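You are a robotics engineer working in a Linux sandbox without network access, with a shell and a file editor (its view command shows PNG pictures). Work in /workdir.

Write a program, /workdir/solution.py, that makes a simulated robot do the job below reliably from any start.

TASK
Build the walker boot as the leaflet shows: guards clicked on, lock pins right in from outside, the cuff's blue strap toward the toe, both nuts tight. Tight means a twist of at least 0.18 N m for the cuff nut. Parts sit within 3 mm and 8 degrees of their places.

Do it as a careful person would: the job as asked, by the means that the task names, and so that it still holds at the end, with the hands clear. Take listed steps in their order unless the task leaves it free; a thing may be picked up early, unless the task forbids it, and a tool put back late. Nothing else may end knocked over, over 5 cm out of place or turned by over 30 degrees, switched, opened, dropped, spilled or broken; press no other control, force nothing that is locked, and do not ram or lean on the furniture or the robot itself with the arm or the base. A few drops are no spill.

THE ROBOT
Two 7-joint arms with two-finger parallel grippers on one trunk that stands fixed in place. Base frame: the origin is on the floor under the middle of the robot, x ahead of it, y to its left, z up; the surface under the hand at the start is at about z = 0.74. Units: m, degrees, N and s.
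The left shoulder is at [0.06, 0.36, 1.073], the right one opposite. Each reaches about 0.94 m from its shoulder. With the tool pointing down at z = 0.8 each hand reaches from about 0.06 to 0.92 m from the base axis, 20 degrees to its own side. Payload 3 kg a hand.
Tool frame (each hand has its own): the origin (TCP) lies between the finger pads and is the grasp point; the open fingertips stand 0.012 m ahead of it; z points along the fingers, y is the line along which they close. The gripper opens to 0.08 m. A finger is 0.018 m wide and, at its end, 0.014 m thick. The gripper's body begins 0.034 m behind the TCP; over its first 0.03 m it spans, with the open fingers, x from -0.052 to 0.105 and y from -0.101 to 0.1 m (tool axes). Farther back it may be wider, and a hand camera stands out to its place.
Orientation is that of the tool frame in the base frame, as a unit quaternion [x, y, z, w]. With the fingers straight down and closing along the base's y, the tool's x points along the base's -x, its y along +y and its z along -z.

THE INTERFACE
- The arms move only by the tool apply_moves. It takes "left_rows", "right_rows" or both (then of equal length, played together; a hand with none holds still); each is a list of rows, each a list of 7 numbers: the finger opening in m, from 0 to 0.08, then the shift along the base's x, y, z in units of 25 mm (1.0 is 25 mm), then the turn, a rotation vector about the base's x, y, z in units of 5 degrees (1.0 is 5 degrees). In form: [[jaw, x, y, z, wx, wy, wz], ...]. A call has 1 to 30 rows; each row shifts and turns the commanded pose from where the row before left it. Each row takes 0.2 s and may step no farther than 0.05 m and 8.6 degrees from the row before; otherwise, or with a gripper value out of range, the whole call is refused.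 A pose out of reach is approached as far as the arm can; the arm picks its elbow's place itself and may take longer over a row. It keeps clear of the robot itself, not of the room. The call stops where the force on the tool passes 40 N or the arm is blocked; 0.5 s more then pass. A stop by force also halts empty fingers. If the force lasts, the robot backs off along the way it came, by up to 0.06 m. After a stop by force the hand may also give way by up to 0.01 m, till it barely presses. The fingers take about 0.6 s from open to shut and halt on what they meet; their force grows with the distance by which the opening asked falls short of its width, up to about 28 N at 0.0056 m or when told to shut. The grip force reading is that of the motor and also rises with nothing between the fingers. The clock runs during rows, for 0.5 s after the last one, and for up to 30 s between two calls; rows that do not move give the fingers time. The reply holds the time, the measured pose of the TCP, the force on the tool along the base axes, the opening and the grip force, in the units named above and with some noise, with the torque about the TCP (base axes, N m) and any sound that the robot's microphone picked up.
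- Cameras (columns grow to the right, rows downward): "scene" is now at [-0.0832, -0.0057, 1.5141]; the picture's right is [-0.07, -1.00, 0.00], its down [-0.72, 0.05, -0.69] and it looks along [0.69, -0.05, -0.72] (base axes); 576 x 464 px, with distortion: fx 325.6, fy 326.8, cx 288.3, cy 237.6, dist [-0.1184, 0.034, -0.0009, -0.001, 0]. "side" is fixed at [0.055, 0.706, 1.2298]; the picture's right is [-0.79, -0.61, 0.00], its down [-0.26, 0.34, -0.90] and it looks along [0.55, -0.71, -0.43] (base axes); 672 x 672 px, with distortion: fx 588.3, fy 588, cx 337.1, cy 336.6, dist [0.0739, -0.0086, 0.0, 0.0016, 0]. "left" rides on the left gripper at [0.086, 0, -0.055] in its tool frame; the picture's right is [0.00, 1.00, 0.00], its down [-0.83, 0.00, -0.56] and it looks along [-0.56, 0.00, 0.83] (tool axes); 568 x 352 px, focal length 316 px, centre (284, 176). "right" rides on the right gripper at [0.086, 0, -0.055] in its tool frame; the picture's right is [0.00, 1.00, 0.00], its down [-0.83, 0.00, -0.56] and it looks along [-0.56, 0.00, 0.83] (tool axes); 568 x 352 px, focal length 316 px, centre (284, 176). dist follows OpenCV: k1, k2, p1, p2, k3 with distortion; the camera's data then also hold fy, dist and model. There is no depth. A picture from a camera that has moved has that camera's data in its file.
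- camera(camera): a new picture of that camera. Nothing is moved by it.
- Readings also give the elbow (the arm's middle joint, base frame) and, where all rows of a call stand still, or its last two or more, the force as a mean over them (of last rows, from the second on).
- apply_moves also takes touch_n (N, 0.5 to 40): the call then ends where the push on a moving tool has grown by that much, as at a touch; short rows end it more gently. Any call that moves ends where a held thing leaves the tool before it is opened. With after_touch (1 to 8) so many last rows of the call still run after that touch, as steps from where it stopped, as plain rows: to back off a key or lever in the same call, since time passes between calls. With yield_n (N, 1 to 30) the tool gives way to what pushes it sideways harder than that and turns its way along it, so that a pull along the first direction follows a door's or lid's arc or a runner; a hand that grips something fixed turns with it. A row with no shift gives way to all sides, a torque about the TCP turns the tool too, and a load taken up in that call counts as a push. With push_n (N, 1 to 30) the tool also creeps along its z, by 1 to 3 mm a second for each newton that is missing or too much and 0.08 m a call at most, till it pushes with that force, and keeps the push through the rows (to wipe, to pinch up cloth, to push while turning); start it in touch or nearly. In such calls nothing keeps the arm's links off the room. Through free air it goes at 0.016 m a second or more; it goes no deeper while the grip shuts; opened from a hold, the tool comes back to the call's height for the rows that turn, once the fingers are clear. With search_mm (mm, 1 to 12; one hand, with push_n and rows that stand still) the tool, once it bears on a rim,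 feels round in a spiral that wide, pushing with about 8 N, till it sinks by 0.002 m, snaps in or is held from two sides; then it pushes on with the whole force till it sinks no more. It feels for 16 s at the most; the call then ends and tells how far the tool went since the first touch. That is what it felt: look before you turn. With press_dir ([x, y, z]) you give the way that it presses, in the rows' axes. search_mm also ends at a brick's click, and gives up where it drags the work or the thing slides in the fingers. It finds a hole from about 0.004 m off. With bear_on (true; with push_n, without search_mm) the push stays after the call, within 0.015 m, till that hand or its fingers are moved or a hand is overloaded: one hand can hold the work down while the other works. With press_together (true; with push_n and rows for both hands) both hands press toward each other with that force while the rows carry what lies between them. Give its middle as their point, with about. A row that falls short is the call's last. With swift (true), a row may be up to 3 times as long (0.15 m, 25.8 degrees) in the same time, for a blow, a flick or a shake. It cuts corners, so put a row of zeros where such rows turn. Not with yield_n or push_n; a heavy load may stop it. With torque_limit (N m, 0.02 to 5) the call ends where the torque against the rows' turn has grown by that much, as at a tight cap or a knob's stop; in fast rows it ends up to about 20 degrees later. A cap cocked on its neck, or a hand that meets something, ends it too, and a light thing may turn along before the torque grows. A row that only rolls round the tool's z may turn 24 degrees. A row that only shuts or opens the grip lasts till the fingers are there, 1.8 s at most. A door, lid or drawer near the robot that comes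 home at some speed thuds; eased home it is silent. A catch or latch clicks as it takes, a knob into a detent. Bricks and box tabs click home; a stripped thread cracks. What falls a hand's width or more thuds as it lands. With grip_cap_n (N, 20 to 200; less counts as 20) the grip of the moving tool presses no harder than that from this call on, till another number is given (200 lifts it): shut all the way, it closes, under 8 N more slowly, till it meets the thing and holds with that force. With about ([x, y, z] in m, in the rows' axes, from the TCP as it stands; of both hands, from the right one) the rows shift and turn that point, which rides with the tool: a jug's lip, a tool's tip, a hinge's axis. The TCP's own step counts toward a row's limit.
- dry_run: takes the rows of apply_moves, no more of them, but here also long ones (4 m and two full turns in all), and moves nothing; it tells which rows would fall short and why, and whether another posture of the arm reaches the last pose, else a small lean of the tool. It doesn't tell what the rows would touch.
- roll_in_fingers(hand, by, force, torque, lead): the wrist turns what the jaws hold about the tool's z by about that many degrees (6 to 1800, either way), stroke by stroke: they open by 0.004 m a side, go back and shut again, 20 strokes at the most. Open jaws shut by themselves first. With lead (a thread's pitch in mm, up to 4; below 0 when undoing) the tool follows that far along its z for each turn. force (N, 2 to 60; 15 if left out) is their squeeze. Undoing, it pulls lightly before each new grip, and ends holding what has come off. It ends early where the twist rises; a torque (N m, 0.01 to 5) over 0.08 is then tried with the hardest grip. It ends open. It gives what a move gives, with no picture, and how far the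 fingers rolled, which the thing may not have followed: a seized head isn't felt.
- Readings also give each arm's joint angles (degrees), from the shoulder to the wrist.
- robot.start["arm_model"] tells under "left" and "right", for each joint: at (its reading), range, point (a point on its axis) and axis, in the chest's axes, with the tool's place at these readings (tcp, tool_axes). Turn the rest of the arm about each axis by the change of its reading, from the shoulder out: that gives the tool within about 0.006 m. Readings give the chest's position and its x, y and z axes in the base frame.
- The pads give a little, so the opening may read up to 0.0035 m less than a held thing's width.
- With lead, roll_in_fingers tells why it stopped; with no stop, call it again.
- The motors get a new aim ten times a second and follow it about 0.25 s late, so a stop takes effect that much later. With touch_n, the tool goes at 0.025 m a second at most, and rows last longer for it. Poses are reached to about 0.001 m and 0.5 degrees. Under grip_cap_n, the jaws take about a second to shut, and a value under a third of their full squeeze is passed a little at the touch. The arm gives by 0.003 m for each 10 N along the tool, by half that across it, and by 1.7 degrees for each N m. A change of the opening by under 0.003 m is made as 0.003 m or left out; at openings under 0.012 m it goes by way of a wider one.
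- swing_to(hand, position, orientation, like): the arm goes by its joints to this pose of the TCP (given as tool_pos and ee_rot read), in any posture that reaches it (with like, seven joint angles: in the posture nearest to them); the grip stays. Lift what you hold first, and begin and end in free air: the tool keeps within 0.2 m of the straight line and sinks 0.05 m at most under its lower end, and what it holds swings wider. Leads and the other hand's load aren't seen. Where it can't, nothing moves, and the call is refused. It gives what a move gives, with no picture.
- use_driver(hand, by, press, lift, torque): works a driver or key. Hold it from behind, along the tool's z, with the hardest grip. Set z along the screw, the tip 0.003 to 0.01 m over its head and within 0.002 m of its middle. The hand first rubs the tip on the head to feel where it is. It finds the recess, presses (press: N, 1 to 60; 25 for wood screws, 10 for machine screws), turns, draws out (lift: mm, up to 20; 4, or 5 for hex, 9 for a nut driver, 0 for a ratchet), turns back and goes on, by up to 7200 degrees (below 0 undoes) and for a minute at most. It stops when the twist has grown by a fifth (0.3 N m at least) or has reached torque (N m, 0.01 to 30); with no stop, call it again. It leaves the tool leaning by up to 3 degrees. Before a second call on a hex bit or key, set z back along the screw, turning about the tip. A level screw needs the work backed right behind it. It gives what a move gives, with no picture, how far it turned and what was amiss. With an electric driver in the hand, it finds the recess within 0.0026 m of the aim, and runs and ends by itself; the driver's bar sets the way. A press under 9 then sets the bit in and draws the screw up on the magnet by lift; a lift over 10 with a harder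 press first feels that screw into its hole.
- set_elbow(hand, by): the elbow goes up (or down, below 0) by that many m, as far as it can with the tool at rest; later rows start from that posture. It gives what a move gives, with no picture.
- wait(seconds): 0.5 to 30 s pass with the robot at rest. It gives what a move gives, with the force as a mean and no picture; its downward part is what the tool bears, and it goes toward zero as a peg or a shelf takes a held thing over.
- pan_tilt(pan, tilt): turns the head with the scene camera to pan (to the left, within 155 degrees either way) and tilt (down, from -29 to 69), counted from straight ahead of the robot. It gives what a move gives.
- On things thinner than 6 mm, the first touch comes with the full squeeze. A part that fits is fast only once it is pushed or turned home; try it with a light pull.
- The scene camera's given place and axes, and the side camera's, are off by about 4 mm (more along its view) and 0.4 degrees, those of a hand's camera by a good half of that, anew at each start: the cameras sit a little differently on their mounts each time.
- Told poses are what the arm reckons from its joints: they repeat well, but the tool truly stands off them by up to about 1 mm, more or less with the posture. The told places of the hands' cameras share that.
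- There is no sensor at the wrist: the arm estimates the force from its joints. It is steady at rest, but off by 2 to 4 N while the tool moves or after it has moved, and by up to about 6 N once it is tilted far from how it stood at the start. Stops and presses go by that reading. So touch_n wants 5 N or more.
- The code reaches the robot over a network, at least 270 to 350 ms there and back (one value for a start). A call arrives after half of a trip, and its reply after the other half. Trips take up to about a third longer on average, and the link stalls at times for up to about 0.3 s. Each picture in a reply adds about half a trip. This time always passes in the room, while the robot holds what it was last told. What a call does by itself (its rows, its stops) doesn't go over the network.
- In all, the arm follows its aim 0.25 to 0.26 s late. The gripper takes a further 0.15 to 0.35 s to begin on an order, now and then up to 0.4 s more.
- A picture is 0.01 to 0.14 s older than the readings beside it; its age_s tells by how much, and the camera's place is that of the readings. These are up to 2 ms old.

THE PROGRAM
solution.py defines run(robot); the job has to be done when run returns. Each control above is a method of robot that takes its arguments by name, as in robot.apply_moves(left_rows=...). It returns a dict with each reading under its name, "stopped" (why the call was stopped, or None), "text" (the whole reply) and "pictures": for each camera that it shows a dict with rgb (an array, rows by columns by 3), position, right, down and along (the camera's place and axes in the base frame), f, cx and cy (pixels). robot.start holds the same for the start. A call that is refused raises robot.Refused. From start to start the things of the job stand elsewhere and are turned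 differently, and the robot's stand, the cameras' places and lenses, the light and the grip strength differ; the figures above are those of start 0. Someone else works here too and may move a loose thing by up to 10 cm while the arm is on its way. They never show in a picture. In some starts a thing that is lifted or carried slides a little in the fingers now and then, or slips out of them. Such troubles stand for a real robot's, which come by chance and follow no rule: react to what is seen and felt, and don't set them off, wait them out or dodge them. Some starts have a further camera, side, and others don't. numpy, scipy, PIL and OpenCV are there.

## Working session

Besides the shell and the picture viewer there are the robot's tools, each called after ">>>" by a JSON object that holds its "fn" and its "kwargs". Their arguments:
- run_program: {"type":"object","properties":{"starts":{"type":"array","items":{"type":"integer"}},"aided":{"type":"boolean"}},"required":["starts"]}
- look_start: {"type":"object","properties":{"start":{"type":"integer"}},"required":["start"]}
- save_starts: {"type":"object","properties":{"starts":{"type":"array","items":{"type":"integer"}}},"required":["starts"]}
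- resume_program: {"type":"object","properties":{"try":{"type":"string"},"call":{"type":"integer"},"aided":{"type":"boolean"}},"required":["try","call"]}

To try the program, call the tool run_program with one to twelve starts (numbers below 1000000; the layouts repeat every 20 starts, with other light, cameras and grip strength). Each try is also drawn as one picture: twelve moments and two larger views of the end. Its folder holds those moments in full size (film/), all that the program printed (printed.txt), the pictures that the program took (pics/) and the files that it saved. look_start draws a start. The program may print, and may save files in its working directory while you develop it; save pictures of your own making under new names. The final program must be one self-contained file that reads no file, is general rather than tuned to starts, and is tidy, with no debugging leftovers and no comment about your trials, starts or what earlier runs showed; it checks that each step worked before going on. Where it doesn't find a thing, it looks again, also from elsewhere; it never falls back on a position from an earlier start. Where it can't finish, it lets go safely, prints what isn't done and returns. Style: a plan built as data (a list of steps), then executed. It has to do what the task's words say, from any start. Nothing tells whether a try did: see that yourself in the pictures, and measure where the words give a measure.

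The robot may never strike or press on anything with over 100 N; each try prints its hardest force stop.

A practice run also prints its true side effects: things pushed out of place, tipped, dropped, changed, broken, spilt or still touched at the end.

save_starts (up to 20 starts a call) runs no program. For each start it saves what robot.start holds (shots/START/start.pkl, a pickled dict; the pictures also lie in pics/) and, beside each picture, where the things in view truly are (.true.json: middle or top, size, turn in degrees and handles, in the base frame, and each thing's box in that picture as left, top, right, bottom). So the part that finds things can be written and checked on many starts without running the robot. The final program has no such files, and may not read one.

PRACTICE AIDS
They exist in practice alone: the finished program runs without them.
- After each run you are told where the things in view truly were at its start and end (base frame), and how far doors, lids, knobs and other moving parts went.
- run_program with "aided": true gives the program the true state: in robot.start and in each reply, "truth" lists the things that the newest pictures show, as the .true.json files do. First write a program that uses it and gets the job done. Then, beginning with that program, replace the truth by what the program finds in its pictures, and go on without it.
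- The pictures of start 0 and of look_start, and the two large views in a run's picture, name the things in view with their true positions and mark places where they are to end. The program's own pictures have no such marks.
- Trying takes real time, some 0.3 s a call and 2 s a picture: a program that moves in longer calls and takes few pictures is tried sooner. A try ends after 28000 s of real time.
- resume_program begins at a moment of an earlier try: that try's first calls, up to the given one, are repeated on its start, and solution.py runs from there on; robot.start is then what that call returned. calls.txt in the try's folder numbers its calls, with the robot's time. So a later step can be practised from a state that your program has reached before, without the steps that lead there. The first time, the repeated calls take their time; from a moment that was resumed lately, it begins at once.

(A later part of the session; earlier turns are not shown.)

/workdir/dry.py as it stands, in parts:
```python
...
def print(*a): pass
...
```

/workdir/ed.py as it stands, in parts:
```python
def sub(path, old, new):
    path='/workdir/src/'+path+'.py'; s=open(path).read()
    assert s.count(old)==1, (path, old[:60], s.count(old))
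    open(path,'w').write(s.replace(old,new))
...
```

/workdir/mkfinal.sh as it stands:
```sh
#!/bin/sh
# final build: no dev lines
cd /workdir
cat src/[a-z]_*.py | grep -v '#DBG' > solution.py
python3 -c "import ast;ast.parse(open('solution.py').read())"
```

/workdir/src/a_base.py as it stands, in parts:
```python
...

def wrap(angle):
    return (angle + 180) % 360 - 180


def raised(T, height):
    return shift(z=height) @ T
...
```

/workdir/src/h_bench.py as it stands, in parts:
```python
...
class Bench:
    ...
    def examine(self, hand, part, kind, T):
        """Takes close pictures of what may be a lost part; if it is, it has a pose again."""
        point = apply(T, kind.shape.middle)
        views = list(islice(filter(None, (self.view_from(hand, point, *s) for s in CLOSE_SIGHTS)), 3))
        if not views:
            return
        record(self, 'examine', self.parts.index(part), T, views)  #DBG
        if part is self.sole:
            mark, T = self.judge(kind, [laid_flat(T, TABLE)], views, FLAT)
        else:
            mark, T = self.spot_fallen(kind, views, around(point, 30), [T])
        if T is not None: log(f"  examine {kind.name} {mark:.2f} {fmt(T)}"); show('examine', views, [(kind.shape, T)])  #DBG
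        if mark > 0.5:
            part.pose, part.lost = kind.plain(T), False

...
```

```bash
cd /workdir && grep -n 'wrap(' dev_head.py *.py | grep -v -E '^(core|solution)' | head -5; cat > /tmp/e.py <<'E'
from ed import *
sub('src/a_base.py','''def wrap(angle):
    return (angle + 180) % 360 - 180


''','')
sub('src/h_bench.py','if mark > 0.5:\n            part.pose, part.lost = kind.plain','if mark > (0.42 if part is self.sole else 0.5):\n            part.pose, part.lost = kind.plain')
E
cat ed.py; cat dry.out
```

```text
ev.py:14:        d=np.linalg.norm(np.array(t['centre'])*1000-m); y=wrap(heading(p.pose[:3,0])-t['yaw'])
ev.py:16:        if p.kind is CUSHION: y=wrap(2*y)/2
final_a.py:82:def wrap(angle):
def sub(path, old, new):
    path='/workdir/src/'+path+'.py'; s=open(path).read()
    assert s.count(old)==1, (path, old[:60], s.count(old))
    open(path,'w').write(s.replace(old,new))
def between(path, a, b, new):
    path='/workdir/src/'+path+'.py'; s=open(path).read(); assert s.count(a)==1,(a,s.count(a)); i=s.index(a); j=s.index(b,i) if b else len(s)
    open(path,'w').write(s[:i]+new+s[j:])
```

```bash
cd /workdir && cat > /tmp/e.py <<'E'
import sys; sys.path.insert(0,'/workdir')
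from ed import *
sub('a_base','''def wrap(angle):
    return (angle + 180) % 360 - 180


''','')
sub('h_bench','if mark > 0.5:\n            part.pose, part.lost = kind.plain','if mark > (0.42 if part is self.sole else 0.5):\n            part.pose, part.lost = kind.plain')
E
python3 /tmp/e.py; printf '\ndef wrap(angle):\n    return (angle + 180) %% 360 - 180\n\n' >> dev_head.py; sleep 500; cat dry.out
```

```text
035_start40/state_0.pkl rows 2501 t 43
   left upright: choose upright: left grip 2 twin [  0.   0. 180.] cost 4.17 q [ 11.  14.   1. 135. -20.  32. -66.] [  11.   31.    8.  108.  107.   5
   right lock pin: relay to (737.2,-159.0,749.0) yaw 104.9 tilt 0.0
   right lock pin: choose lock pin: right grip 6 twin [-30.   0.   0.] cost 3.76 q [-0. 50.  5. 79. 35. 63. 59.] [  7.  42.   7. 101.  73.  33.  15.]
   right nut: relay to (618.9,-181.2,740.0) yaw -75.1 tilt 0.0
039_start61/state_0.pkl rows 2410 t 39
039_start62/state_0.pkl rows 2536 t 44
   long wedge: relay to (461.5,-79.9,739.6) yaw -110.4 tilt 0.0
   left upright: WARN unreachable left [337. 383. 885.] [ 12. -17.   1. 169. -54.  51. -33.]
   right lock pin: relay to (504.0,-95.2,748.6) yaw 69.6 tilt 0.0
   right lock pin: WARN unreachable left [323. 343. 844.] [-11.  -9.  -0. 169.  57.  43.  20.]
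   right lock pin: WARN unreachable left [312. 346. 844.] [-13. -11.   1. 169.  57.  43.  25.]
039_start63/state_0.pkl rows 2159 t 38
   right lock pin: WARN no watch right [ 658. -120.  796.] [ 49.  65.  -4.  59. -40.  64. -12.]
039_start64/state_0.pkl rows 2339 t 37
   long wedge: choose long wedge: right grip 14 twin [0. 0. 0.] cost 3.03 q [-19.  -3.  -9. 164.  14.  14. -85.] [ 22.  28.   2. 115.  -1.  36.   5.]
038_start45/state_0.pkl rows 2251 t 39
   right lock pin: WARN no watch right [ 613. -163.  796.] [ 53.  64.  -3.  61. -40.  65. -11.]
038_start46/state_0.pkl rows 2291 t 39
038_start47/state_0.pkl rows 2520 t 38
   long wedge: choose long wedge: right grip 14 twin [0. 0. 0.] cost 3.18 q [ -6.  -7. -10. 166.  -4.  22. -15.] [ 17.  21.   2. 128.  -1.  31.  40.]
   cushion: choose cushion: right grip 31 twin [0. 0. 0.] cost 3.65 q [  0.   8.   0. 151.  -3.   9.   1.] [  18.   17.    4.  132.   10.   41. -147.]
   left lock pin: WARN no watch left [645. -87. 796.] [ 35.  44.  -2.  98. -47.  54.   4.]
038_start48/state_0.pkl rows 2427 t 40
   left lock pin: WARN no watch left [612. -45. 796.] [ 39.  45.  -1.  94. -41.  61.   9.]
038_start49/state_0.pkl rows 2405 t 40
   left lock pin: WARN no watch left [640. -76. 796.] [ 35.  41.  -3. 104. -56.  45.   0.]
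038_start50/state_0.pkl rows 2250 t 39
   right lock pin: WARN no watch right [594. -77. 796.] [ 48.  49.  -2.  89. -48.  53.  -3.]
038_start51/state_0.pkl rows 2461 t 41
   long wedge: relay to (507.9,-2.6,740.0) yaw -107.4 tilt 0.0
   right lock pin: WARN gaps left [ 9.  9. 51. 92.] [ 473. -246.  990.] travel present
   right lock pin: choose lock pin: left grip 4 twin [-30.   0.   0.] cost 3.72 q [ 23.  -7.   4. 166.  63.  28.  45.] [ 64.  53.  -1.  78. -46.  59.
038_start52/state_0.pkl rows 2615 t 44
   long wedge: relay to (638.8,-118.4,740.1) yaw -102.1 tilt 0.0
   right upright: choose upright: right grip 6 twin [0. 0. 0.] cost 4.82 q [   1.   33.   38.  134.  -49.   -3. -181.] [ -12.   18.    2.  120.   70. 
   left lock pin: WARN no watch left [ 674. -144.  796.] [ 29.  42.  -3. 103. -56.  45.  -0.]
   cuff: choose cuff: right grip 85 twin [0. 0. 0.] cost 3.41 q [  39.   55.    3.   62.   -3.   63. -142.] [ 11.   7.   2. 119.  -0.  54. -50.]
038_start53/state_0.pkl rows 2357 t 40
   heel guard: relay to (731.4,-65.3,740.2) yaw -12.5 tilt 0.0
   right lock pin: WARN no watch right [729. -17. 796.] [ 40.  68.  -4.  53. -37.  69. -11.]
039_start74/state_0.pkl rows 2656 t 45
   long wedge: choose long wedge: right grip 15 twin [0. 0. 0.] cost 3.30 q [  3.  -8.  -1. 166.   0.  22.  -6.] [  26.   19.    5.  132.   -3.   30. 
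   cushion: WARN gaps right [ -3.   9. 286.  50.] [ 531. -263.  768.] drag_clear <genexpr>
   cushion: !! find cushion
   right lock pin: relay to (574.9,-240.4,757.0) yaw 91.2 tilt 0.0
039_start55/state_0.pkl rows 2564 t 49
   heel guard: relay to (572.4,67.2,739.7) yaw -11.7 tilt 0.0
   right lock pin: relay to (690.7,-194.5,757.0) yaw 108.3 tilt 0.0
   right nut: relay to (614.7,-194.4,748.0) yaw -71.7 tilt 0.0
039_start56/state_0.pkl rows 2154 t 36
   right lock pin: WARN no watch right [674. -72. 796.] [ 45.  60.  -4.  70. -43.  58. -11.]
039_start57/state_0.pkl rows 2399 t 38
   middle wedge: relay to (686.9,-336.4,748.0) yaw 155.9 tilt 0.0
039_start58/state_0.pkl rows 2226 t 37
   right lock pin: WARN no watch right [ 594. -151.  796.] [ 54.  68.  -3.  54. -34.  77.  -2.]
   right lock pin: choose lock pin: left grip 4 twin [-30.   0.   0.] cost 3.44 q [ 18.  -1.   1. 159.  62.  28.  50.] [ 54.  64.  -2.  56. -34.  78.
039_start59/state_0.pkl rows 2404 t 40
```

```bash
cd /workdir && cp -r src src_ctx7 && sh mkfinal.sh && cp solution.py final_b.py && grep -c . solution.py && grep -nE '\b(log|show|record|checkpoint|logcall|Spy|open)\(' solution.py | grep -v np.log; python3 -c "import solution; print(len(solution.PLAN))"
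```

```text
1738
384:COLOURS = {  # against the table's white: log(red / green), log(blue / green), their tolerance, and the range of green
13
```

>>> {"fn": "run_program", "kwargs": {"starts": [65,66,67,68,69,70,71,72,80,82]}}

```text
start 65: the program ran to its end; ended at 1675 s after 660 calls; force stops 2, the hardest at 40 N; side effects: none; picture: runs/040_start65/film.png
truly, at the start (base frame, m): boot sole middle [0.539, -0.05, 0.773], turned -90.0 degrees; long heel wedge middle [0.49, -0.338, 0.755], turned -89.0 degrees; middle heel wedge middle [0.445, -0.467, 0.755], turned 152.0 degrees; short heel wedge middle [0.5, -0.248, 0.753], turned -89.0 degrees; forefoot cushion middle [0.632, -0.245, 0.753], turned -89.0 degrees; calf cuff middle [0.673, 0.398, 0.77], turned 84.0 degrees; boot upright middle [0.47, 0.362, 0.764], turned -37.0 degrees; lock pin middle [0.461, 0.222, 0.757], turned -94.0 degrees; boot upright middle [0.538, 0.358, 0.764], turned -37.0 degrees; lock pin middle [0.529, 0.218, 0.757], turned -94.0 degrees; toe guard middle [0.665, -0.373, 0.761], turned -89.0 degrees; heel guard middle [0.594, -0.385, 0.768], turned -89.0 degrees; cuff nut middle [0.612, 0.242, 0.757], turned 176.0 degrees; cuff nut middle [0.667, 0.238, 0.757], turned 176.0 degrees; boot left board middle [0.572, 0.319, 0.75], turned -94.0 degrees; boot right board middle [0.567, -0.338, 0.744], turned -89.0 degrees
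truly, at the end (base frame, m): boot sole middle [0.54, -0.049, 0.773], turned -90.0 degrees; long heel wedge middle [0.618, -0.05, 0.775], turned -90.0 degrees; middle heel wedge middle [0.625, -0.05, 0.786], turned -91.0 degrees; short heel wedge middle [0.627, -0.05, 0.795], turned -90.0 degrees; forefoot cushion middle [0.49, -0.049, 0.773], turned -91.0 degrees; calf cuff middle [0.618, -0.05, 0.91], turned -90.0 degrees; boot upright middle [0.617, -0.106, 0.857], turned -91.0 degrees; lock pin middle [0.618, 0.013, 0.79], turned -91.0 degrees; boot upright middle [0.617, 0.006, 0.857], turned -92.0 degrees; lock pin middle [0.617, -0.114, 0.79], turned 90.0 degrees; toe guard middle [0.422, -0.048, 0.781], turned -90.0 degrees; heel guard middle [0.664, -0.05, 0.788], turned -90.0 degrees; cuff nut middle [0.617, -0.106, 0.942], turned 117.0 degrees; cuff nut middle [0.617, 0.006, 0.942], turned 109.0 degrees; boot right board middle [0.567, -0.338, 0.744], turned -89.0 degrees; boot left board middle [0.572, 0.319, 0.75], turned -94.0 degrees
long wedge: the long wedge slipped out of the fingers
middle wedge: the middle wedge slipped out of the fingers
left lock pin: the lock pin slipped out of the fingers
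right lock pin: the lock pin was not gripped
The boot is built.

start 66: the program ran to its end; ended at 1584 s after 626 calls; force stops 0; side effects: none; picture: runs/040_start66/film.png
truly, at the start (base frame, m): boot sole middle [0.483, -0.093, 0.773], turned -80.0 degrees; long heel wedge middle [0.446, -0.404, 0.755], turned -85.0 degrees; middle heel wedge middle [0.473, -0.542, 0.754], turned -4.0 degrees; short heel wedge middle [0.448, -0.313, 0.753], turned -85.0 degrees; forefoot cushion middle [0.579, -0.299, 0.753], turned -85.0 degrees; calf cuff middle [0.604, 0.33, 0.77], turned -158.0 degrees; boot upright middle [0.387, 0.253, 0.764], turned -31.0 degrees; lock pin middle [0.396, 0.113, 0.757], turned -86.0 degrees; boot upright middle [0.455, 0.257, 0.764], turned -31.0 degrees; lock pin middle [0.464, 0.118, 0.757], turned -86.0 degrees; toe guard middle [0.63, -0.435, 0.761], turned -85.0 degrees; heel guard middle [0.553, -0.442, 0.768], turned -85.0 degrees; cuff nut middle [0.543, 0.152, 0.757], turned -176.0 degrees; cuff nut middle [0.598, 0.155, 0.757], turned -176.0 degrees; boot right board middle [0.523, -0.397, 0.744], turned -85.0 degrees; boot left board middle [0.493, 0.224, 0.75], turned -86.0 degrees
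truly, at the end (base frame, m): boot sole middle [0.496, -0.157, 0.773], turned -78.0 degrees; long heel wedge middle [0.572, -0.141, 0.775], turned -78.0 degrees; middle heel wedge middle [0.579, -0.14, 0.786], turned -78.0 degrees; short heel wedge middle [0.582, -0.14, 0.795], turned -78.0 degrees; forefoot cushion middle [0.446, -0.167, 0.773], turned 101.0 degrees; calf cuff middle [0.571, -0.142, 0.91], turned -78.0 degrees; boot upright middle [0.583, -0.196, 0.857], turned -79.0 degrees; lock pin middle [0.558, -0.079, 0.79], turned -79.0 degrees; boot upright middle [0.56, -0.087, 0.857], turned -80.0 degrees; lock pin middle [0.584, -0.204, 0.79], turned 102.0 degrees; toe guard middle [0.38, -0.181, 0.781], turned -78.0 degrees; heel guard middle [0.617, -0.132, 0.788], turned -78.0 degrees; cuff nut middle [0.583, -0.196, 0.942], turned 137.0 degrees; cuff nut middle [0.56, -0.087, 0.942], turned 137.0 degrees; boot right board middle [0.523, -0.397, 0.744], turned -85.0 degrees
survey: the sole is not where it was
The boot is built.

start 67: the program ran to its end; ended at 1534 s after 565 calls; force stops 0; side effects: none; picture: runs/040_start67/film.png
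truly, at the start (base frame, m): boot sole middle [0.538, -0.169, 0.773], turned -110.0 degrees; long heel wedge middle [0.431, -0.448, 0.755], turned -88.0 degrees; middle heel wedge middle [0.403, -0.538, 0.755], turned -73.0 degrees; short heel wedge middle [0.438, -0.358, 0.753], turned -88.0 degrees; forefoot cushion middle [0.57, -0.351, 0.753], turned -88.0 degrees; calf cuff middle [0.67, 0.252, 0.768], turned -64.0 degrees; boot upright middle [0.403, 0.214, 0.764], turned -25.0 degrees; lock pin middle [0.404, 0.074, 0.757], turned -89.0 degrees; boot upright middle [0.471, 0.215, 0.764], turned -25.0 degrees; lock pin middle [0.472, 0.075, 0.757], turned -89.0 degrees; toe guard middle [0.613, -0.49, 0.761], turned -88.0 degrees; heel guard middle [0.536, -0.493, 0.768], turned -88.0 degrees; cuff nut middle [0.553, 0.105, 0.757], turned -179.0 degrees; cuff nut middle [0.608, 0.105, 0.757], turned -179.0 degrees; boot left board middle [0.507, 0.179, 0.75], turned -89.0 degrees; boot right board middle [0.508, -0.446, 0.744], turned -88.0 degrees
truly, at the end (base frame, m): boot sole middle [0.54, -0.168, 0.773], turned -108.0 degrees; long heel wedge middle [0.614, -0.193, 0.775], turned -109.0 degrees; middle heel wedge middle [0.621, -0.195, 0.786], turned -108.0 degrees; short heel wedge middle [0.623, -0.196, 0.795], turned -108.0 degrees; forefoot cushion middle [0.493, -0.152, 0.773], turned 71.0 degrees; calf cuff middle [0.613, -0.193, 0.91], turned -107.0 degrees; boot upright middle [0.596, -0.246, 0.857], turned -109.0 degrees; lock pin middle [0.633, -0.133, 0.79], turned -108.0 degrees; boot upright middle [0.63, -0.14, 0.857], turned -110.0 degrees; lock pin middle [0.593, -0.253, 0.79], turned 72.0 degrees; toe guard middle [0.428,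 -0.131, 0.781], turned -108.0 degrees; heel guard middle [0.658, -0.208, 0.788], turned -108.0 degrees; cuff nut middle [0.596, -0.246, 0.942], turned 123.0 degrees; cuff nut middle [0.63, -0.14, 0.942], turned 134.0 degrees; boot right board middle [0.508, -0.446, 0.744], turned -88.0 degrees
long wedge: the long wedge is not where it was
The boot is built.

start 68: the program ran to its end; ended at 1652 s after 604 calls; force stops 0; side effects: none; picture: runs/040_start68/film.png
truly, at the start (base frame, m): boot sole middle [0.496, -0.113, 0.773], turned -117.0 degrees; long heel wedge middle [0.425, -0.4, 0.755], turned 73.0 degrees; middle heel wedge middle [0.658, -0.527, 0.754], turned -97.0 degrees; short heel wedge middle [0.447, -0.313, 0.753], turned -89.0 degrees; forefoot cushion middle [0.579, -0.308, 0.753], turned -89.0 degrees; calf cuff middle [0.665, 0.292, 0.768], turned -29.0 degrees; boot upright middle [0.406, 0.265, 0.764], turned -30.0 degrees; lock pin middle [0.402, 0.125, 0.757], turned -92.0 degrees; boot upright middle [0.474, 0.263, 0.764], turned -30.0 degrees; lock pin middle [0.47, 0.123, 0.757], turned -92.0 degrees; toe guard middle [0.632, -0.416, 0.761], turned -51.0 degrees; heel guard middle [0.543, -0.449, 0.768], turned -89.0 degrees; cuff nut middle [0.552, 0.15, 0.757], turned 178.0 degrees; cuff nut middle [0.607, 0.148, 0.757], turned 178.0 degrees; boot left board middle [0.509, 0.226, 0.75], turned -92.0 degrees; boot right board middle [0.516, -0.401, 0.744], turned -89.0 degrees
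truly, at the end (base frame, m): boot sole middle [0.498, -0.112, 0.773], turned -116.0 degrees; long heel wedge middle [0.568, -0.146, 0.775], turned -117.0 degrees; middle heel wedge middle [0.575, -0.15, 0.786], turned -117.0 degrees; short heel wedge middle [0.577, -0.151, 0.795], turned -116.0 degrees; forefoot cushion middle [0.453, -0.091, 0.773], turned 64.0 degrees; calf cuff middle [0.568, -0.146, 0.91], turned -115.0 degrees; boot upright middle [0.544, -0.196, 0.857], turned -116.0 degrees; lock pin middle [0.595, -0.089, 0.79], turned -116.0 degrees; boot upright middle [0.592, -0.096, 0.857], turned -117.0 degrees; lock pin middle [0.54, -0.204, 0.79], turned 64.0 degrees; toe guard middle [0.392, -0.061, 0.781], turned -116.0 degrees; heel guard middle [0.61, -0.167, 0.788], turned -116.0 degrees; cuff nut middle [0.544, -0.196, 0.942], turned 122.0 degrees; cuff nut middle [0.592, -0.096, 0.942], turned 120.0 degrees; boot right board middle [0.516, -0.401, 0.744], turned -89.0 degrees
right lock pin: the lock pin is not where it was
The boot is built.

start 69: the program ran to its end; ended at 1603 s after 608 calls; force stops 0; side effects: none; picture: runs/040_start69/film.png
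truly, at the start (base frame, m): boot sole middle [0.556, -0.182, 0.773], turned -96.0 degrees; long heel wedge middle [0.508, -0.483, 0.755], turned -96.0 degrees; middle heel wedge middle [0.492, -0.595, 0.755], turned 149.0 degrees; short heel wedge middle [0.528, -0.395, 0.753], turned -96.0 degrees; forefoot cushion middle [0.659, -0.407, 0.753], turned -96.0 degrees; calf cuff middle [0.671, 0.201, 0.77], turned 163.0 degrees; boot upright middle [0.459, 0.209, 0.764], turned -43.0 degrees; lock pin middle [0.433, 0.071, 0.757], turned -101.0 degrees; boot upright middle [0.526, 0.196, 0.764], turned -43.0 degrees; lock pin middle [0.5, 0.059, 0.757], turned -101.0 degrees; toe guard middle [0.682, -0.55, 0.761], turned -96.0 degrees; heel guard middle [0.605, -0.542, 0.768], turned -96.0 degrees; cuff nut middle [0.585, 0.072, 0.757], turned 169.0 degrees; cuff nut middle [0.639, 0.062, 0.757], turned 169.0 degrees; boot left board middle [0.555, 0.154, 0.75], turned -101.0 degrees; boot right board middle [0.585, -0.491, 0.744], turned -96.0 degrees
truly, at the end (base frame, m): boot sole middle [0.557, -0.182, 0.773], turned -96.0 degrees; long heel wedge middle [0.634, -0.19, 0.775], turned -95.0 degrees; middle heel wedge middle [0.641, -0.19, 0.786], turned -95.0 degrees; short heel wedge middle [0.644, -0.191, 0.795], turned -96.0 degrees; forefoot cushion middle [0.507, -0.177, 0.773], turned -95.0 degrees; calf cuff middle [0.633, -0.19, 0.91], turned -95.0 degrees; boot upright middle [0.628, -0.245, 0.857], turned -97.0 degrees; lock pin middle [0.64, -0.126, 0.79], turned -96.0 degrees; boot upright middle [0.639, -0.134, 0.857], turned -97.0 degrees; lock pin middle [0.627, -0.253, 0.79], turned 84.0 degrees; toe guard middle [0.439, -0.17, 0.781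], turned -96.0 degrees; heel guard middle [0.68, -0.194, 0.788], turned -96.0 degrees; cuff nut middle [0.629, -0.245, 0.942], turned 109.0 degrees; cuff nut middle [0.639, -0.134, 0.942], turned 116.0 degrees; boot right board middle [0.585, -0.491, 0.744], turned -96.0 degrees
long wedge: the long wedge slipped out of the fingers
right lock pin: the lock pin slipped out of the fingers
The boot is built.

start 70: the program ran to its end; ended at 1404 s after 533 calls; force stops 0; side effects: none; picture: runs/040_start70/film.png
truly, at the start (base frame, m): boot sole middle [0.52, 0.037, 0.773], turned -90.0 degrees; long heel wedge middle [0.485, -0.309, 0.755], turned -84.0 degrees; middle heel wedge middle [0.44, -0.44, 0.754], turned 167.0 degrees; short heel wedge middle [0.485, -0.218, 0.753], turned -84.0 degrees; forefoot cushion middle [0.616, -0.202, 0.753], turned -84.0 degrees; calf cuff middle [0.667, 0.421, 0.77], turned 176.0 degrees; boot upright middle [0.438, 0.398, 0.764], turned -28.0 degrees; lock pin middle [0.445, 0.259, 0.757], turned -87.0 degrees; boot upright middle [0.506, 0.402, 0.764], turned -28.0 degrees; lock pin middle [0.513, 0.262, 0.757], turned -87.0 degrees; toe guard middle [0.669, -0.336, 0.761], turned -84.0 degrees; heel guard middle [0.593, -0.345, 0.768], turned -84.0 degrees; cuff nut middle [0.592, 0.295, 0.757], turned -177.0 degrees; cuff nut middle [0.647, 0.297, 0.757], turned -177.0 degrees; boot leaflet middle [0.909, -0.089, 0.873], turned -90.0 degrees; boot left board middle [0.544, 0.367, 0.75], turned -87.0 degrees
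truly, at the end (base frame, m): boot sole middle [0.521, 0.037, 0.773], turned -89.0 degrees; long heel wedge middle [0.599, 0.038, 0.775], turned -89.0 degrees; middle heel wedge middle [0.606, 0.038, 0.786], turned -89.0 degrees; short heel wedge middle [0.608, 0.039, 0.795], turned -88.0 degrees; forefoot cushion middle [0.471, 0.037, 0.773], turned 90.0 degrees; calf cuff middle [0.599, 0.038, 0.91], turned -88.0 degrees; boot upright middle [0.6, -0.017, 0.857], turned -89.0 degrees; lock pin middle [0.599, -0.026, 0.79], turned 91.0 degrees; boot upright middle [0.597, 0.094, 0.857], turned -90.0 degrees; lock pin middle [0.598, 0.102, 0.79], turned -90.0 degrees; toe guard middle [0.403, 0.035, 0.781], turned -89.0 degrees; heel guard middle [0.645, 0.039, 0.788], turned -89.0 degrees; cuff nut middle [0.6, -0.017, 0.942], turned 125.0 degrees; cuff nut middle [0.597, 0.094, 0.942], turned 159.0 degrees; boot left board middle [0.543, 0.367, 0.75], turned -88.0 degrees
The boot is built.

start 71: the program ran to its end; ended at 1514 s after 577 calls; force stops 0; side effects: none; picture: runs/040_start71/film.png
truly, at the start (base frame, m): boot sole middle [0.437, -0.116, 0.773], turned -107.0 degrees; long heel wedge middle [0.407, -0.395, 0.755], turned -89.0 degrees; middle heel wedge middle [0.427, -0.535, 0.754], turned 45.0 degrees; short heel wedge middle [0.415, -0.305, 0.753], turned -89.0 degrees; forefoot cushion middle [0.547, -0.301, 0.753], turned -89.0 degrees; calf cuff middle [0.61, 0.278, 0.771], turned -109.0 degrees; boot upright middle [0.364, 0.278, 0.764], turned -47.0 degrees; lock pin middle [0.334, 0.141, 0.757], turned -102.0 degrees; boot upright middle [0.43, 0.264, 0.764], turned -47.0 degrees; lock pin middle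 [0.401, 0.127, 0.757], turned -102.0 degrees; toe guard middle [0.585, -0.404, 0.761], turned 74.0 degrees; heel guard middle [0.51, -0.442, 0.768], turned -89.0 degrees; cuff nut middle [0.486, 0.138, 0.757], turned 168.0 degrees; cuff nut middle [0.54, 0.126, 0.757], turned 168.0 degrees; boot leaflet middle [0.759, -0.132, 0.873], turned -96.0 degrees; boot left board middle [0.458, 0.221, 0.75], turned -102.0 degrees
truly, at the end (base frame, m): boot sole middle [0.439, -0.115, 0.773], turned -107.0 degrees; long heel wedge middle [0.513, -0.139, 0.775], turned -106.0 degrees; middle heel wedge middle [0.52, -0.141, 0.786], turned -106.0 degrees; short heel wedge middle [0.522, -0.141, 0.795], turned -107.0 degrees; forefoot cushion middle [0.391, -0.1, 0.773], turned -107.0 degrees; calf cuff middle [0.512, -0.137, 0.91], turned -107.0 degrees; boot upright middle [0.496, -0.191, 0.857], turned -107.0 degrees; lock pin middle [0.494, -0.199, 0.79], turned 73.0 degrees; boot upright middle [0.528, -0.084, 0.857], turned -108.0 degrees; lock pin middle [0.531, -0.077, 0.79], turned -107.0 degrees; toe guard middle [0.326, -0.081, 0.781], turned -107.0 degrees; heel guard middle [0.557, -0.152, 0.788], turned -107.0 degrees; cuff nut middle [0.496, -0.191, 0.942], turned 94.0 degrees; cuff nut middle [0.528, -0.084, 0.942], turned 123.0 degrees; boot right board middle [0.484, -0.394, 0.744], turned -89.0 degrees
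The boot is built.

start 72: the program ran to its end; ended at 1544 s after 581 calls; force stops 0; side effects: none; picture: runs/040_start72/film.png
truly, at the start (base frame, m): boot sole middle [0.538, -0.184, 0.773], turned -100.0 degrees; long heel wedge middle [0.436, -0.469, 0.755], turned 99.0 degrees; middle heel wedge middle [0.421, -0.628, 0.754], turned 179.0 degrees; short heel wedge middle [0.486, -0.391, 0.753], turned -89.0 degrees; forefoot cushion middle [0.654, -0.417, 0.753], turned 76.0 degrees; calf cuff middle [0.647, 0.185, 0.77], turned 19.0 degrees; boot upright middle [0.439, 0.157, 0.764], turned -45.0 degrees; lock pin middle [0.417, 0.019, 0.757], turned -99.0 degrees; boot upright middle [0.507, 0.146, 0.764], turned -45.0 degrees; lock pin middle [0.485, 0.008, 0.757], turned -99.0 degrees; toe guard middle [0.658, -0.527, 0.761], turned -89.0 degrees; heel guard middle [0.581, -0.528, 0.768], turned -89.0 degrees; cuff nut middle [0.569, 0.024, 0.757], turned 171.0 degrees; cuff nut middle [0.623, 0.015, 0.757], turned 171.0 degrees; boot left board middle [0.536, 0.105, 0.75], turned -99.0 degrees; boot right board middle [0.554, -0.48, 0.744], turned -89.0 degrees
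truly, at the end (base frame, m): boot sole middle [0.54, -0.185, 0.773], turned -100.0 degrees; long heel wedge middle [0.616, -0.198, 0.775], turned -100.0 degrees; middle heel wedge middle [0.624, -0.199, 0.786], turned -100.0 degrees; short heel wedge middle [0.626, -0.2, 0.795], turned -100.0 degrees; forefoot cushion middle [0.49, -0.176, 0.773], turned 80.0 degrees; calf cuff middle [0.615, -0.198, 0.91], turned -99.0 degrees; boot upright middle [0.606, -0.253, 0.857], turned -101.0 degrees; lock pin middle [0.626, -0.136, 0.79], turned -100.0 degrees; boot upright middle [0.625, -0.143, 0.857], turned -101.0 degrees; lock pin middle [0.605, -0.262, 0.79], turned 80.0 degrees; toe guard middle [0.424, -0.165, 0.781], turned -100.0 degrees; heel guard middle [0.662, -0.206, 0.788], turned -100.0 degrees; cuff nut middle [0.607, -0.253, 0.942], turned 114.0 degrees; cuff nut middle [0.625, -0.143, 0.942], turned 152.0 degrees; boot right board middle [0.555, -0.482, 0.744], turned -89.0 degrees
short wedge: the short wedge was not gripped
The boot is built.

start 80: the program ran to its end; ended at 1595 s after 579 calls; force stops 1, the hardest at 43 N; side effects: none; picture: runs/040_start80/film.png
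truly, at the start (base frame, m): boot sole middle [0.627, -0.055, 0.773], turned -75.0 degrees; long heel wedge middle [0.518, -0.408, 0.755], turned -106.0 degrees; middle heel wedge middle [0.529, -0.51, 0.755], turned 53.0 degrees; short heel wedge middle [0.548, -0.313, 0.753], turned -88.0 degrees; forefoot cushion middle [0.68, -0.307, 0.753], turned -88.0 degrees; calf cuff middle [0.675, 0.314, 0.77], turned -96.0 degrees; boot upright middle [0.498, 0.316, 0.764], turned -33.0 degrees; lock pin middle [0.484, 0.176, 0.757], turned -96.0 degrees; boot upright middle [0.566, 0.309, 0.764], turned -33.0 degrees; lock pin middle [0.552, 0.17, 0.757], turned -96.0 degrees; toe guard middle [0.722, -0.446, 0.761], turned -88.0 degrees; heel guard middle [0.645, -0.448, 0.768], turned -88.0 degrees; cuff nut middle [0.636, 0.191, 0.757], turned 174.0 degrees; cuff nut middle [0.69, 0.185, 0.757], turned 174.0 degrees; boot left board middle [0.598, 0.27, 0.75], turned -96.0 degrees; boot right board middle [0.618, -0.401, 0.744], turned -88.0 degrees
truly, at the end (base frame, m): boot sole middle [0.628, -0.055, 0.773], turned -76.0 degrees; long heel wedge middle [0.703, -0.037, 0.775], turned -76.0 degrees; middle heel wedge middle [0.71, -0.035, 0.786], turned -75.0 degrees; short heel wedge middle [0.712, -0.035, 0.795], turned -76.0 degrees; forefoot cushion middle [0.58, -0.067, 0.773], turned -76.0 degrees; calf cuff middle [0.703, -0.037, 0.91], turned -76.0 degrees; boot upright middle [0.717, -0.091, 0.857], turned -76.0 degrees; lock pin middle [0.718, -0.099, 0.79], turned 104.0 degrees; boot upright middle [0.69, 0.018, 0.857], turned -77.0 degrees; lock pin middle [0.688, 0.025, 0.79], turned -76.0 degrees; toe guard middle [0.514, -0.083, 0.781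], turned -76.0 degrees; heel guard middle [0.749, -0.025, 0.788], turned -76.0 degrees; cuff nut middle [0.717, -0.09, 0.942], turned -131.0 degrees; cuff nut middle [0.69, 0.018, 0.942], turned 145.0 degrees; boot right board middle [0.618, -0.401, 0.744], turned -88.0 degrees
The boot is built.

start 82: the program ran to its end; ended at 1839 s after 682 calls; force stops 0; side effects: none; picture: runs/040_start82/film.png
truly, at the start (base frame, m): boot sole middle [0.475, 0.054, 0.773], turned -110.0 degrees; long heel wedge middle [0.401, -0.283, 0.755], turned -95.0 degrees; middle heel wedge middle [0.358, -0.396, 0.755], turned 118.0 degrees; short heel wedge middle [0.418, -0.195, 0.753], turned -95.0 degrees; forefoot cushion middle [0.55, -0.204, 0.753], turned -95.0 degrees; calf cuff middle [0.532, 0.449, 0.77], turned -11.0 degrees; boot upright middle [0.337, 0.41, 0.764], turned -34.0 degrees; lock pin middle [0.335, 0.27, 0.757], turned -91.0 degrees; boot upright middle [0.405, 0.409, 0.764], turned -34.0 degrees; lock pin middle [0.403, 0.269, 0.757], turned -91.0 degrees; toe guard middle [0.576, -0.346, 0.761], turned -95.0 degrees; heel guard middle [0.499, -0.34, 0.768], turned -95.0 degrees; cuff nut middle [0.484, 0.296, 0.757], turned 179.0 degrees; cuff nut middle [0.539, 0.295, 0.757], turned 179.0 degrees; boot left board middle [0.44, 0.372, 0.75], turned -91.0 degrees; boot leaflet middle [0.81, -0.052, 0.873], turned -94.0 degrees
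truly, at the end (base frame, m): boot sole middle [0.477, 0.054, 0.773], turned -109.0 degrees; long heel wedge middle [0.55, 0.028, 0.775], turned -109.0 degrees; middle heel wedge middle [0.557, 0.026, 0.786], turned -108.0 degrees; short heel wedge middle [0.559, 0.025, 0.795], turned -109.0 degrees; forefoot cushion middle [0.429, 0.07, 0.773], turned 70.0 degrees; calf cuff middle [0.549, 0.029, 0.91], turned -109.0 degrees; boot upright middle [0.567, 0.081, 0.857], turned -110.0 degrees; lock pin middle [0.529, -0.032, 0.79], turned 71.0 degrees; boot upright middle [0.532, -0.024, 0.857], turned -110.0 degrees; lock pin middle [0.57, 0.088, 0.79], turned -109.0 degrees; toe guard middle [0.365, 0.092, 0.781], turned -109.0 degrees; heel guard middle [0.594, 0.013, 0.788], turned -110.0 degrees; cuff nut middle [0.567, 0.081, 0.942], turned 139.0 degrees; cuff nut middle [0.532, -0.024, 0.942], turned 127.0 degrees; boot left board middle [0.441, 0.372, 0.75], turned -91.0 degrees; boot right board middle [0.478, -0.29, 0.744], turned -95.0 degrees
cushion: the cushion does not enter its seat
heel guard: the heel guard slipped out of the fingers
The boot is built.
```

```bash
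cd /workdir && ls runs/040_start65 runs/040_start65/film; head -5 runs/040_start65/calls.txt | cut -c1-250; for s in 65 66 67 68 69 70 71 72 80 82; do echo == $s; grep -n roll_in runs/040_start$s/calls.txt | cut -c1-220; done | head -70
```

```text
runs/040_start65:
calls.txt
film
film.png
pics
printed.txt
solution.py

runs/040_start65/film:
00_0s.png
01_32s.png
02_85s.png
03_137s.png
04_219s.png
05_342s.png
06_531s.png
07_661s.png
08_815s.png
09_1008s.png
10_1292s.png
11_1675s.png
1 3.0 s apply_moves
2 4.4 s swing_to
3 8.9 s apply_moves
4 10.4 s swing_to
5 10.7 s camera
== 65
602:602 1292.2 s roll_in_fingers
604:604 1357.1 s roll_in_fingers
606:606 1393.7 s roll_in_fingers
608:608 1407.5 s roll_in_fingers
648:648 1546.5 s roll_in_fingers
650:650 1610.9 s roll_in_fingers
652:652 1647.8 s roll_in_fingers
654:654 1662.1 s roll_in_fingers
== 66
569:569 1206.3 s roll_in_fingers
571:571 1270.6 s roll_in_fingers
573:573 1306.6 s roll_in_fingers
575:575 1320.8 s roll_in_fingers
613:613 1454.2 s roll_in_fingers
615:615 1518.0 s roll_in_fingers
617:617 1555.0 s roll_in_fingers
619:619 1568.8 s roll_in_fingers
== 67
508:508 1142.4 s roll_in_fingers
510:510 1204.9 s roll_in_fingers
512:512 1240.5 s roll_in_fingers
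514:514 1253.8 s roll_in_fingers
553:553 1392.1 s roll_in_fingers
555:555 1454.7 s roll_in_fingers
557:557 1489.9 s roll_in_fingers
559:559 1522.2 s roll_in_fingers
== 68
540:540 1249.1 s roll_in_fingers
542:542 1313.0 s roll_in_fingers
544:544 1348.3 s roll_in_fingers
546:546 1364.3 s roll_in_fingers
583:583 1498.1 s roll_in_fingers
585:585 1563.1 s roll_in_fingers
587:587 1598.5 s roll_in_fingers
589:589 1612.9 s roll_in_fingers
== 69
552:552 1226.0 s roll_in_fingers
554:554 1289.9 s roll_in_fingers
556:556 1327.1 s roll_in_fingers
558:558 1343.0 s roll_in_fingers
596:596 1476.4 s roll_in_fingers
598:598 1540.7 s roll_in_fingers
600:600 1577.8 s roll_in_fingers
602:602 1592.0 s roll_in_fingers
== 70
477:477 1027.8 s roll_in_fingers
479:479 1092.1 s roll_in_fingers
481:481 1129.8 s roll_in_fingers
483:483 1144.0 s roll_in_fingers
521:521 1276.3 s roll_in_fingers
523:523 1341.3 s roll_in_fingers
525:525 1377.5 s roll_in_fingers
527:527 1391.7 s roll_in_fingers
== 71
520:520 1144.5 s roll_in_fingers
522:522 1207.3 s roll_in_fingers
524:524 1242.9 s roll_in_fingers
526:526 1256.4 s roll_in_fingers
564:564 1387.3 s roll_in_fingers
566:566 1450.5 s roll_in_fingers
568:568 1485.5 s roll_in_fingers
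570:570 1499.2 s roll_in_fingers
== 72
525:525 1173.4 s roll_in_fingers
527:527 1236.5 s roll_in_fingers
529:529 1273.0 s roll_in_fingers
531:531 1287.2 s roll_in_fingers
569:569 1425.2 s roll_in_fingers
571:571 1490.2 s roll_in_fingers
```

View /workdir/runs/040_start65/film.png

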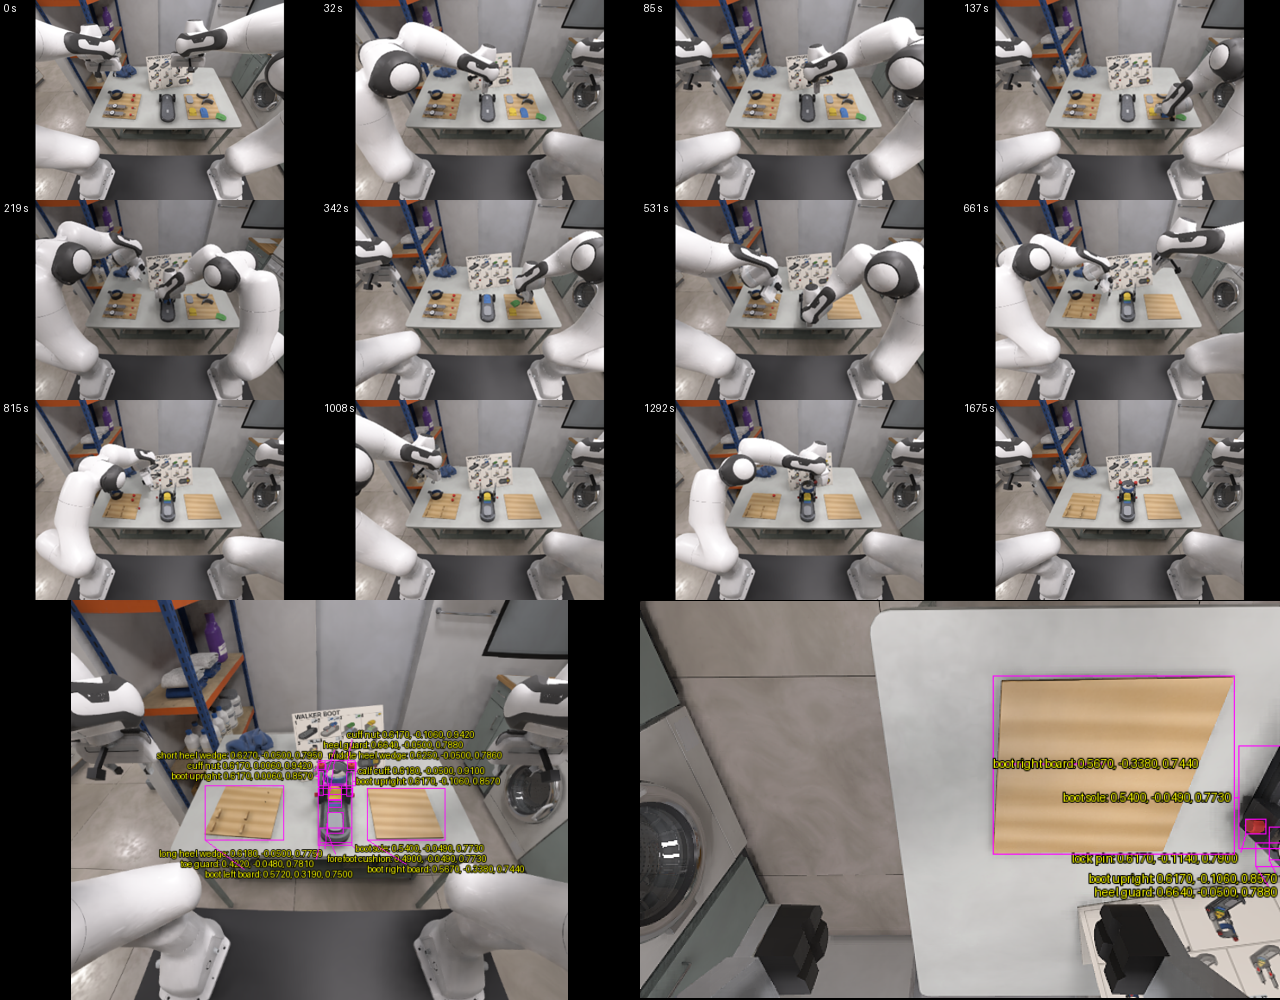

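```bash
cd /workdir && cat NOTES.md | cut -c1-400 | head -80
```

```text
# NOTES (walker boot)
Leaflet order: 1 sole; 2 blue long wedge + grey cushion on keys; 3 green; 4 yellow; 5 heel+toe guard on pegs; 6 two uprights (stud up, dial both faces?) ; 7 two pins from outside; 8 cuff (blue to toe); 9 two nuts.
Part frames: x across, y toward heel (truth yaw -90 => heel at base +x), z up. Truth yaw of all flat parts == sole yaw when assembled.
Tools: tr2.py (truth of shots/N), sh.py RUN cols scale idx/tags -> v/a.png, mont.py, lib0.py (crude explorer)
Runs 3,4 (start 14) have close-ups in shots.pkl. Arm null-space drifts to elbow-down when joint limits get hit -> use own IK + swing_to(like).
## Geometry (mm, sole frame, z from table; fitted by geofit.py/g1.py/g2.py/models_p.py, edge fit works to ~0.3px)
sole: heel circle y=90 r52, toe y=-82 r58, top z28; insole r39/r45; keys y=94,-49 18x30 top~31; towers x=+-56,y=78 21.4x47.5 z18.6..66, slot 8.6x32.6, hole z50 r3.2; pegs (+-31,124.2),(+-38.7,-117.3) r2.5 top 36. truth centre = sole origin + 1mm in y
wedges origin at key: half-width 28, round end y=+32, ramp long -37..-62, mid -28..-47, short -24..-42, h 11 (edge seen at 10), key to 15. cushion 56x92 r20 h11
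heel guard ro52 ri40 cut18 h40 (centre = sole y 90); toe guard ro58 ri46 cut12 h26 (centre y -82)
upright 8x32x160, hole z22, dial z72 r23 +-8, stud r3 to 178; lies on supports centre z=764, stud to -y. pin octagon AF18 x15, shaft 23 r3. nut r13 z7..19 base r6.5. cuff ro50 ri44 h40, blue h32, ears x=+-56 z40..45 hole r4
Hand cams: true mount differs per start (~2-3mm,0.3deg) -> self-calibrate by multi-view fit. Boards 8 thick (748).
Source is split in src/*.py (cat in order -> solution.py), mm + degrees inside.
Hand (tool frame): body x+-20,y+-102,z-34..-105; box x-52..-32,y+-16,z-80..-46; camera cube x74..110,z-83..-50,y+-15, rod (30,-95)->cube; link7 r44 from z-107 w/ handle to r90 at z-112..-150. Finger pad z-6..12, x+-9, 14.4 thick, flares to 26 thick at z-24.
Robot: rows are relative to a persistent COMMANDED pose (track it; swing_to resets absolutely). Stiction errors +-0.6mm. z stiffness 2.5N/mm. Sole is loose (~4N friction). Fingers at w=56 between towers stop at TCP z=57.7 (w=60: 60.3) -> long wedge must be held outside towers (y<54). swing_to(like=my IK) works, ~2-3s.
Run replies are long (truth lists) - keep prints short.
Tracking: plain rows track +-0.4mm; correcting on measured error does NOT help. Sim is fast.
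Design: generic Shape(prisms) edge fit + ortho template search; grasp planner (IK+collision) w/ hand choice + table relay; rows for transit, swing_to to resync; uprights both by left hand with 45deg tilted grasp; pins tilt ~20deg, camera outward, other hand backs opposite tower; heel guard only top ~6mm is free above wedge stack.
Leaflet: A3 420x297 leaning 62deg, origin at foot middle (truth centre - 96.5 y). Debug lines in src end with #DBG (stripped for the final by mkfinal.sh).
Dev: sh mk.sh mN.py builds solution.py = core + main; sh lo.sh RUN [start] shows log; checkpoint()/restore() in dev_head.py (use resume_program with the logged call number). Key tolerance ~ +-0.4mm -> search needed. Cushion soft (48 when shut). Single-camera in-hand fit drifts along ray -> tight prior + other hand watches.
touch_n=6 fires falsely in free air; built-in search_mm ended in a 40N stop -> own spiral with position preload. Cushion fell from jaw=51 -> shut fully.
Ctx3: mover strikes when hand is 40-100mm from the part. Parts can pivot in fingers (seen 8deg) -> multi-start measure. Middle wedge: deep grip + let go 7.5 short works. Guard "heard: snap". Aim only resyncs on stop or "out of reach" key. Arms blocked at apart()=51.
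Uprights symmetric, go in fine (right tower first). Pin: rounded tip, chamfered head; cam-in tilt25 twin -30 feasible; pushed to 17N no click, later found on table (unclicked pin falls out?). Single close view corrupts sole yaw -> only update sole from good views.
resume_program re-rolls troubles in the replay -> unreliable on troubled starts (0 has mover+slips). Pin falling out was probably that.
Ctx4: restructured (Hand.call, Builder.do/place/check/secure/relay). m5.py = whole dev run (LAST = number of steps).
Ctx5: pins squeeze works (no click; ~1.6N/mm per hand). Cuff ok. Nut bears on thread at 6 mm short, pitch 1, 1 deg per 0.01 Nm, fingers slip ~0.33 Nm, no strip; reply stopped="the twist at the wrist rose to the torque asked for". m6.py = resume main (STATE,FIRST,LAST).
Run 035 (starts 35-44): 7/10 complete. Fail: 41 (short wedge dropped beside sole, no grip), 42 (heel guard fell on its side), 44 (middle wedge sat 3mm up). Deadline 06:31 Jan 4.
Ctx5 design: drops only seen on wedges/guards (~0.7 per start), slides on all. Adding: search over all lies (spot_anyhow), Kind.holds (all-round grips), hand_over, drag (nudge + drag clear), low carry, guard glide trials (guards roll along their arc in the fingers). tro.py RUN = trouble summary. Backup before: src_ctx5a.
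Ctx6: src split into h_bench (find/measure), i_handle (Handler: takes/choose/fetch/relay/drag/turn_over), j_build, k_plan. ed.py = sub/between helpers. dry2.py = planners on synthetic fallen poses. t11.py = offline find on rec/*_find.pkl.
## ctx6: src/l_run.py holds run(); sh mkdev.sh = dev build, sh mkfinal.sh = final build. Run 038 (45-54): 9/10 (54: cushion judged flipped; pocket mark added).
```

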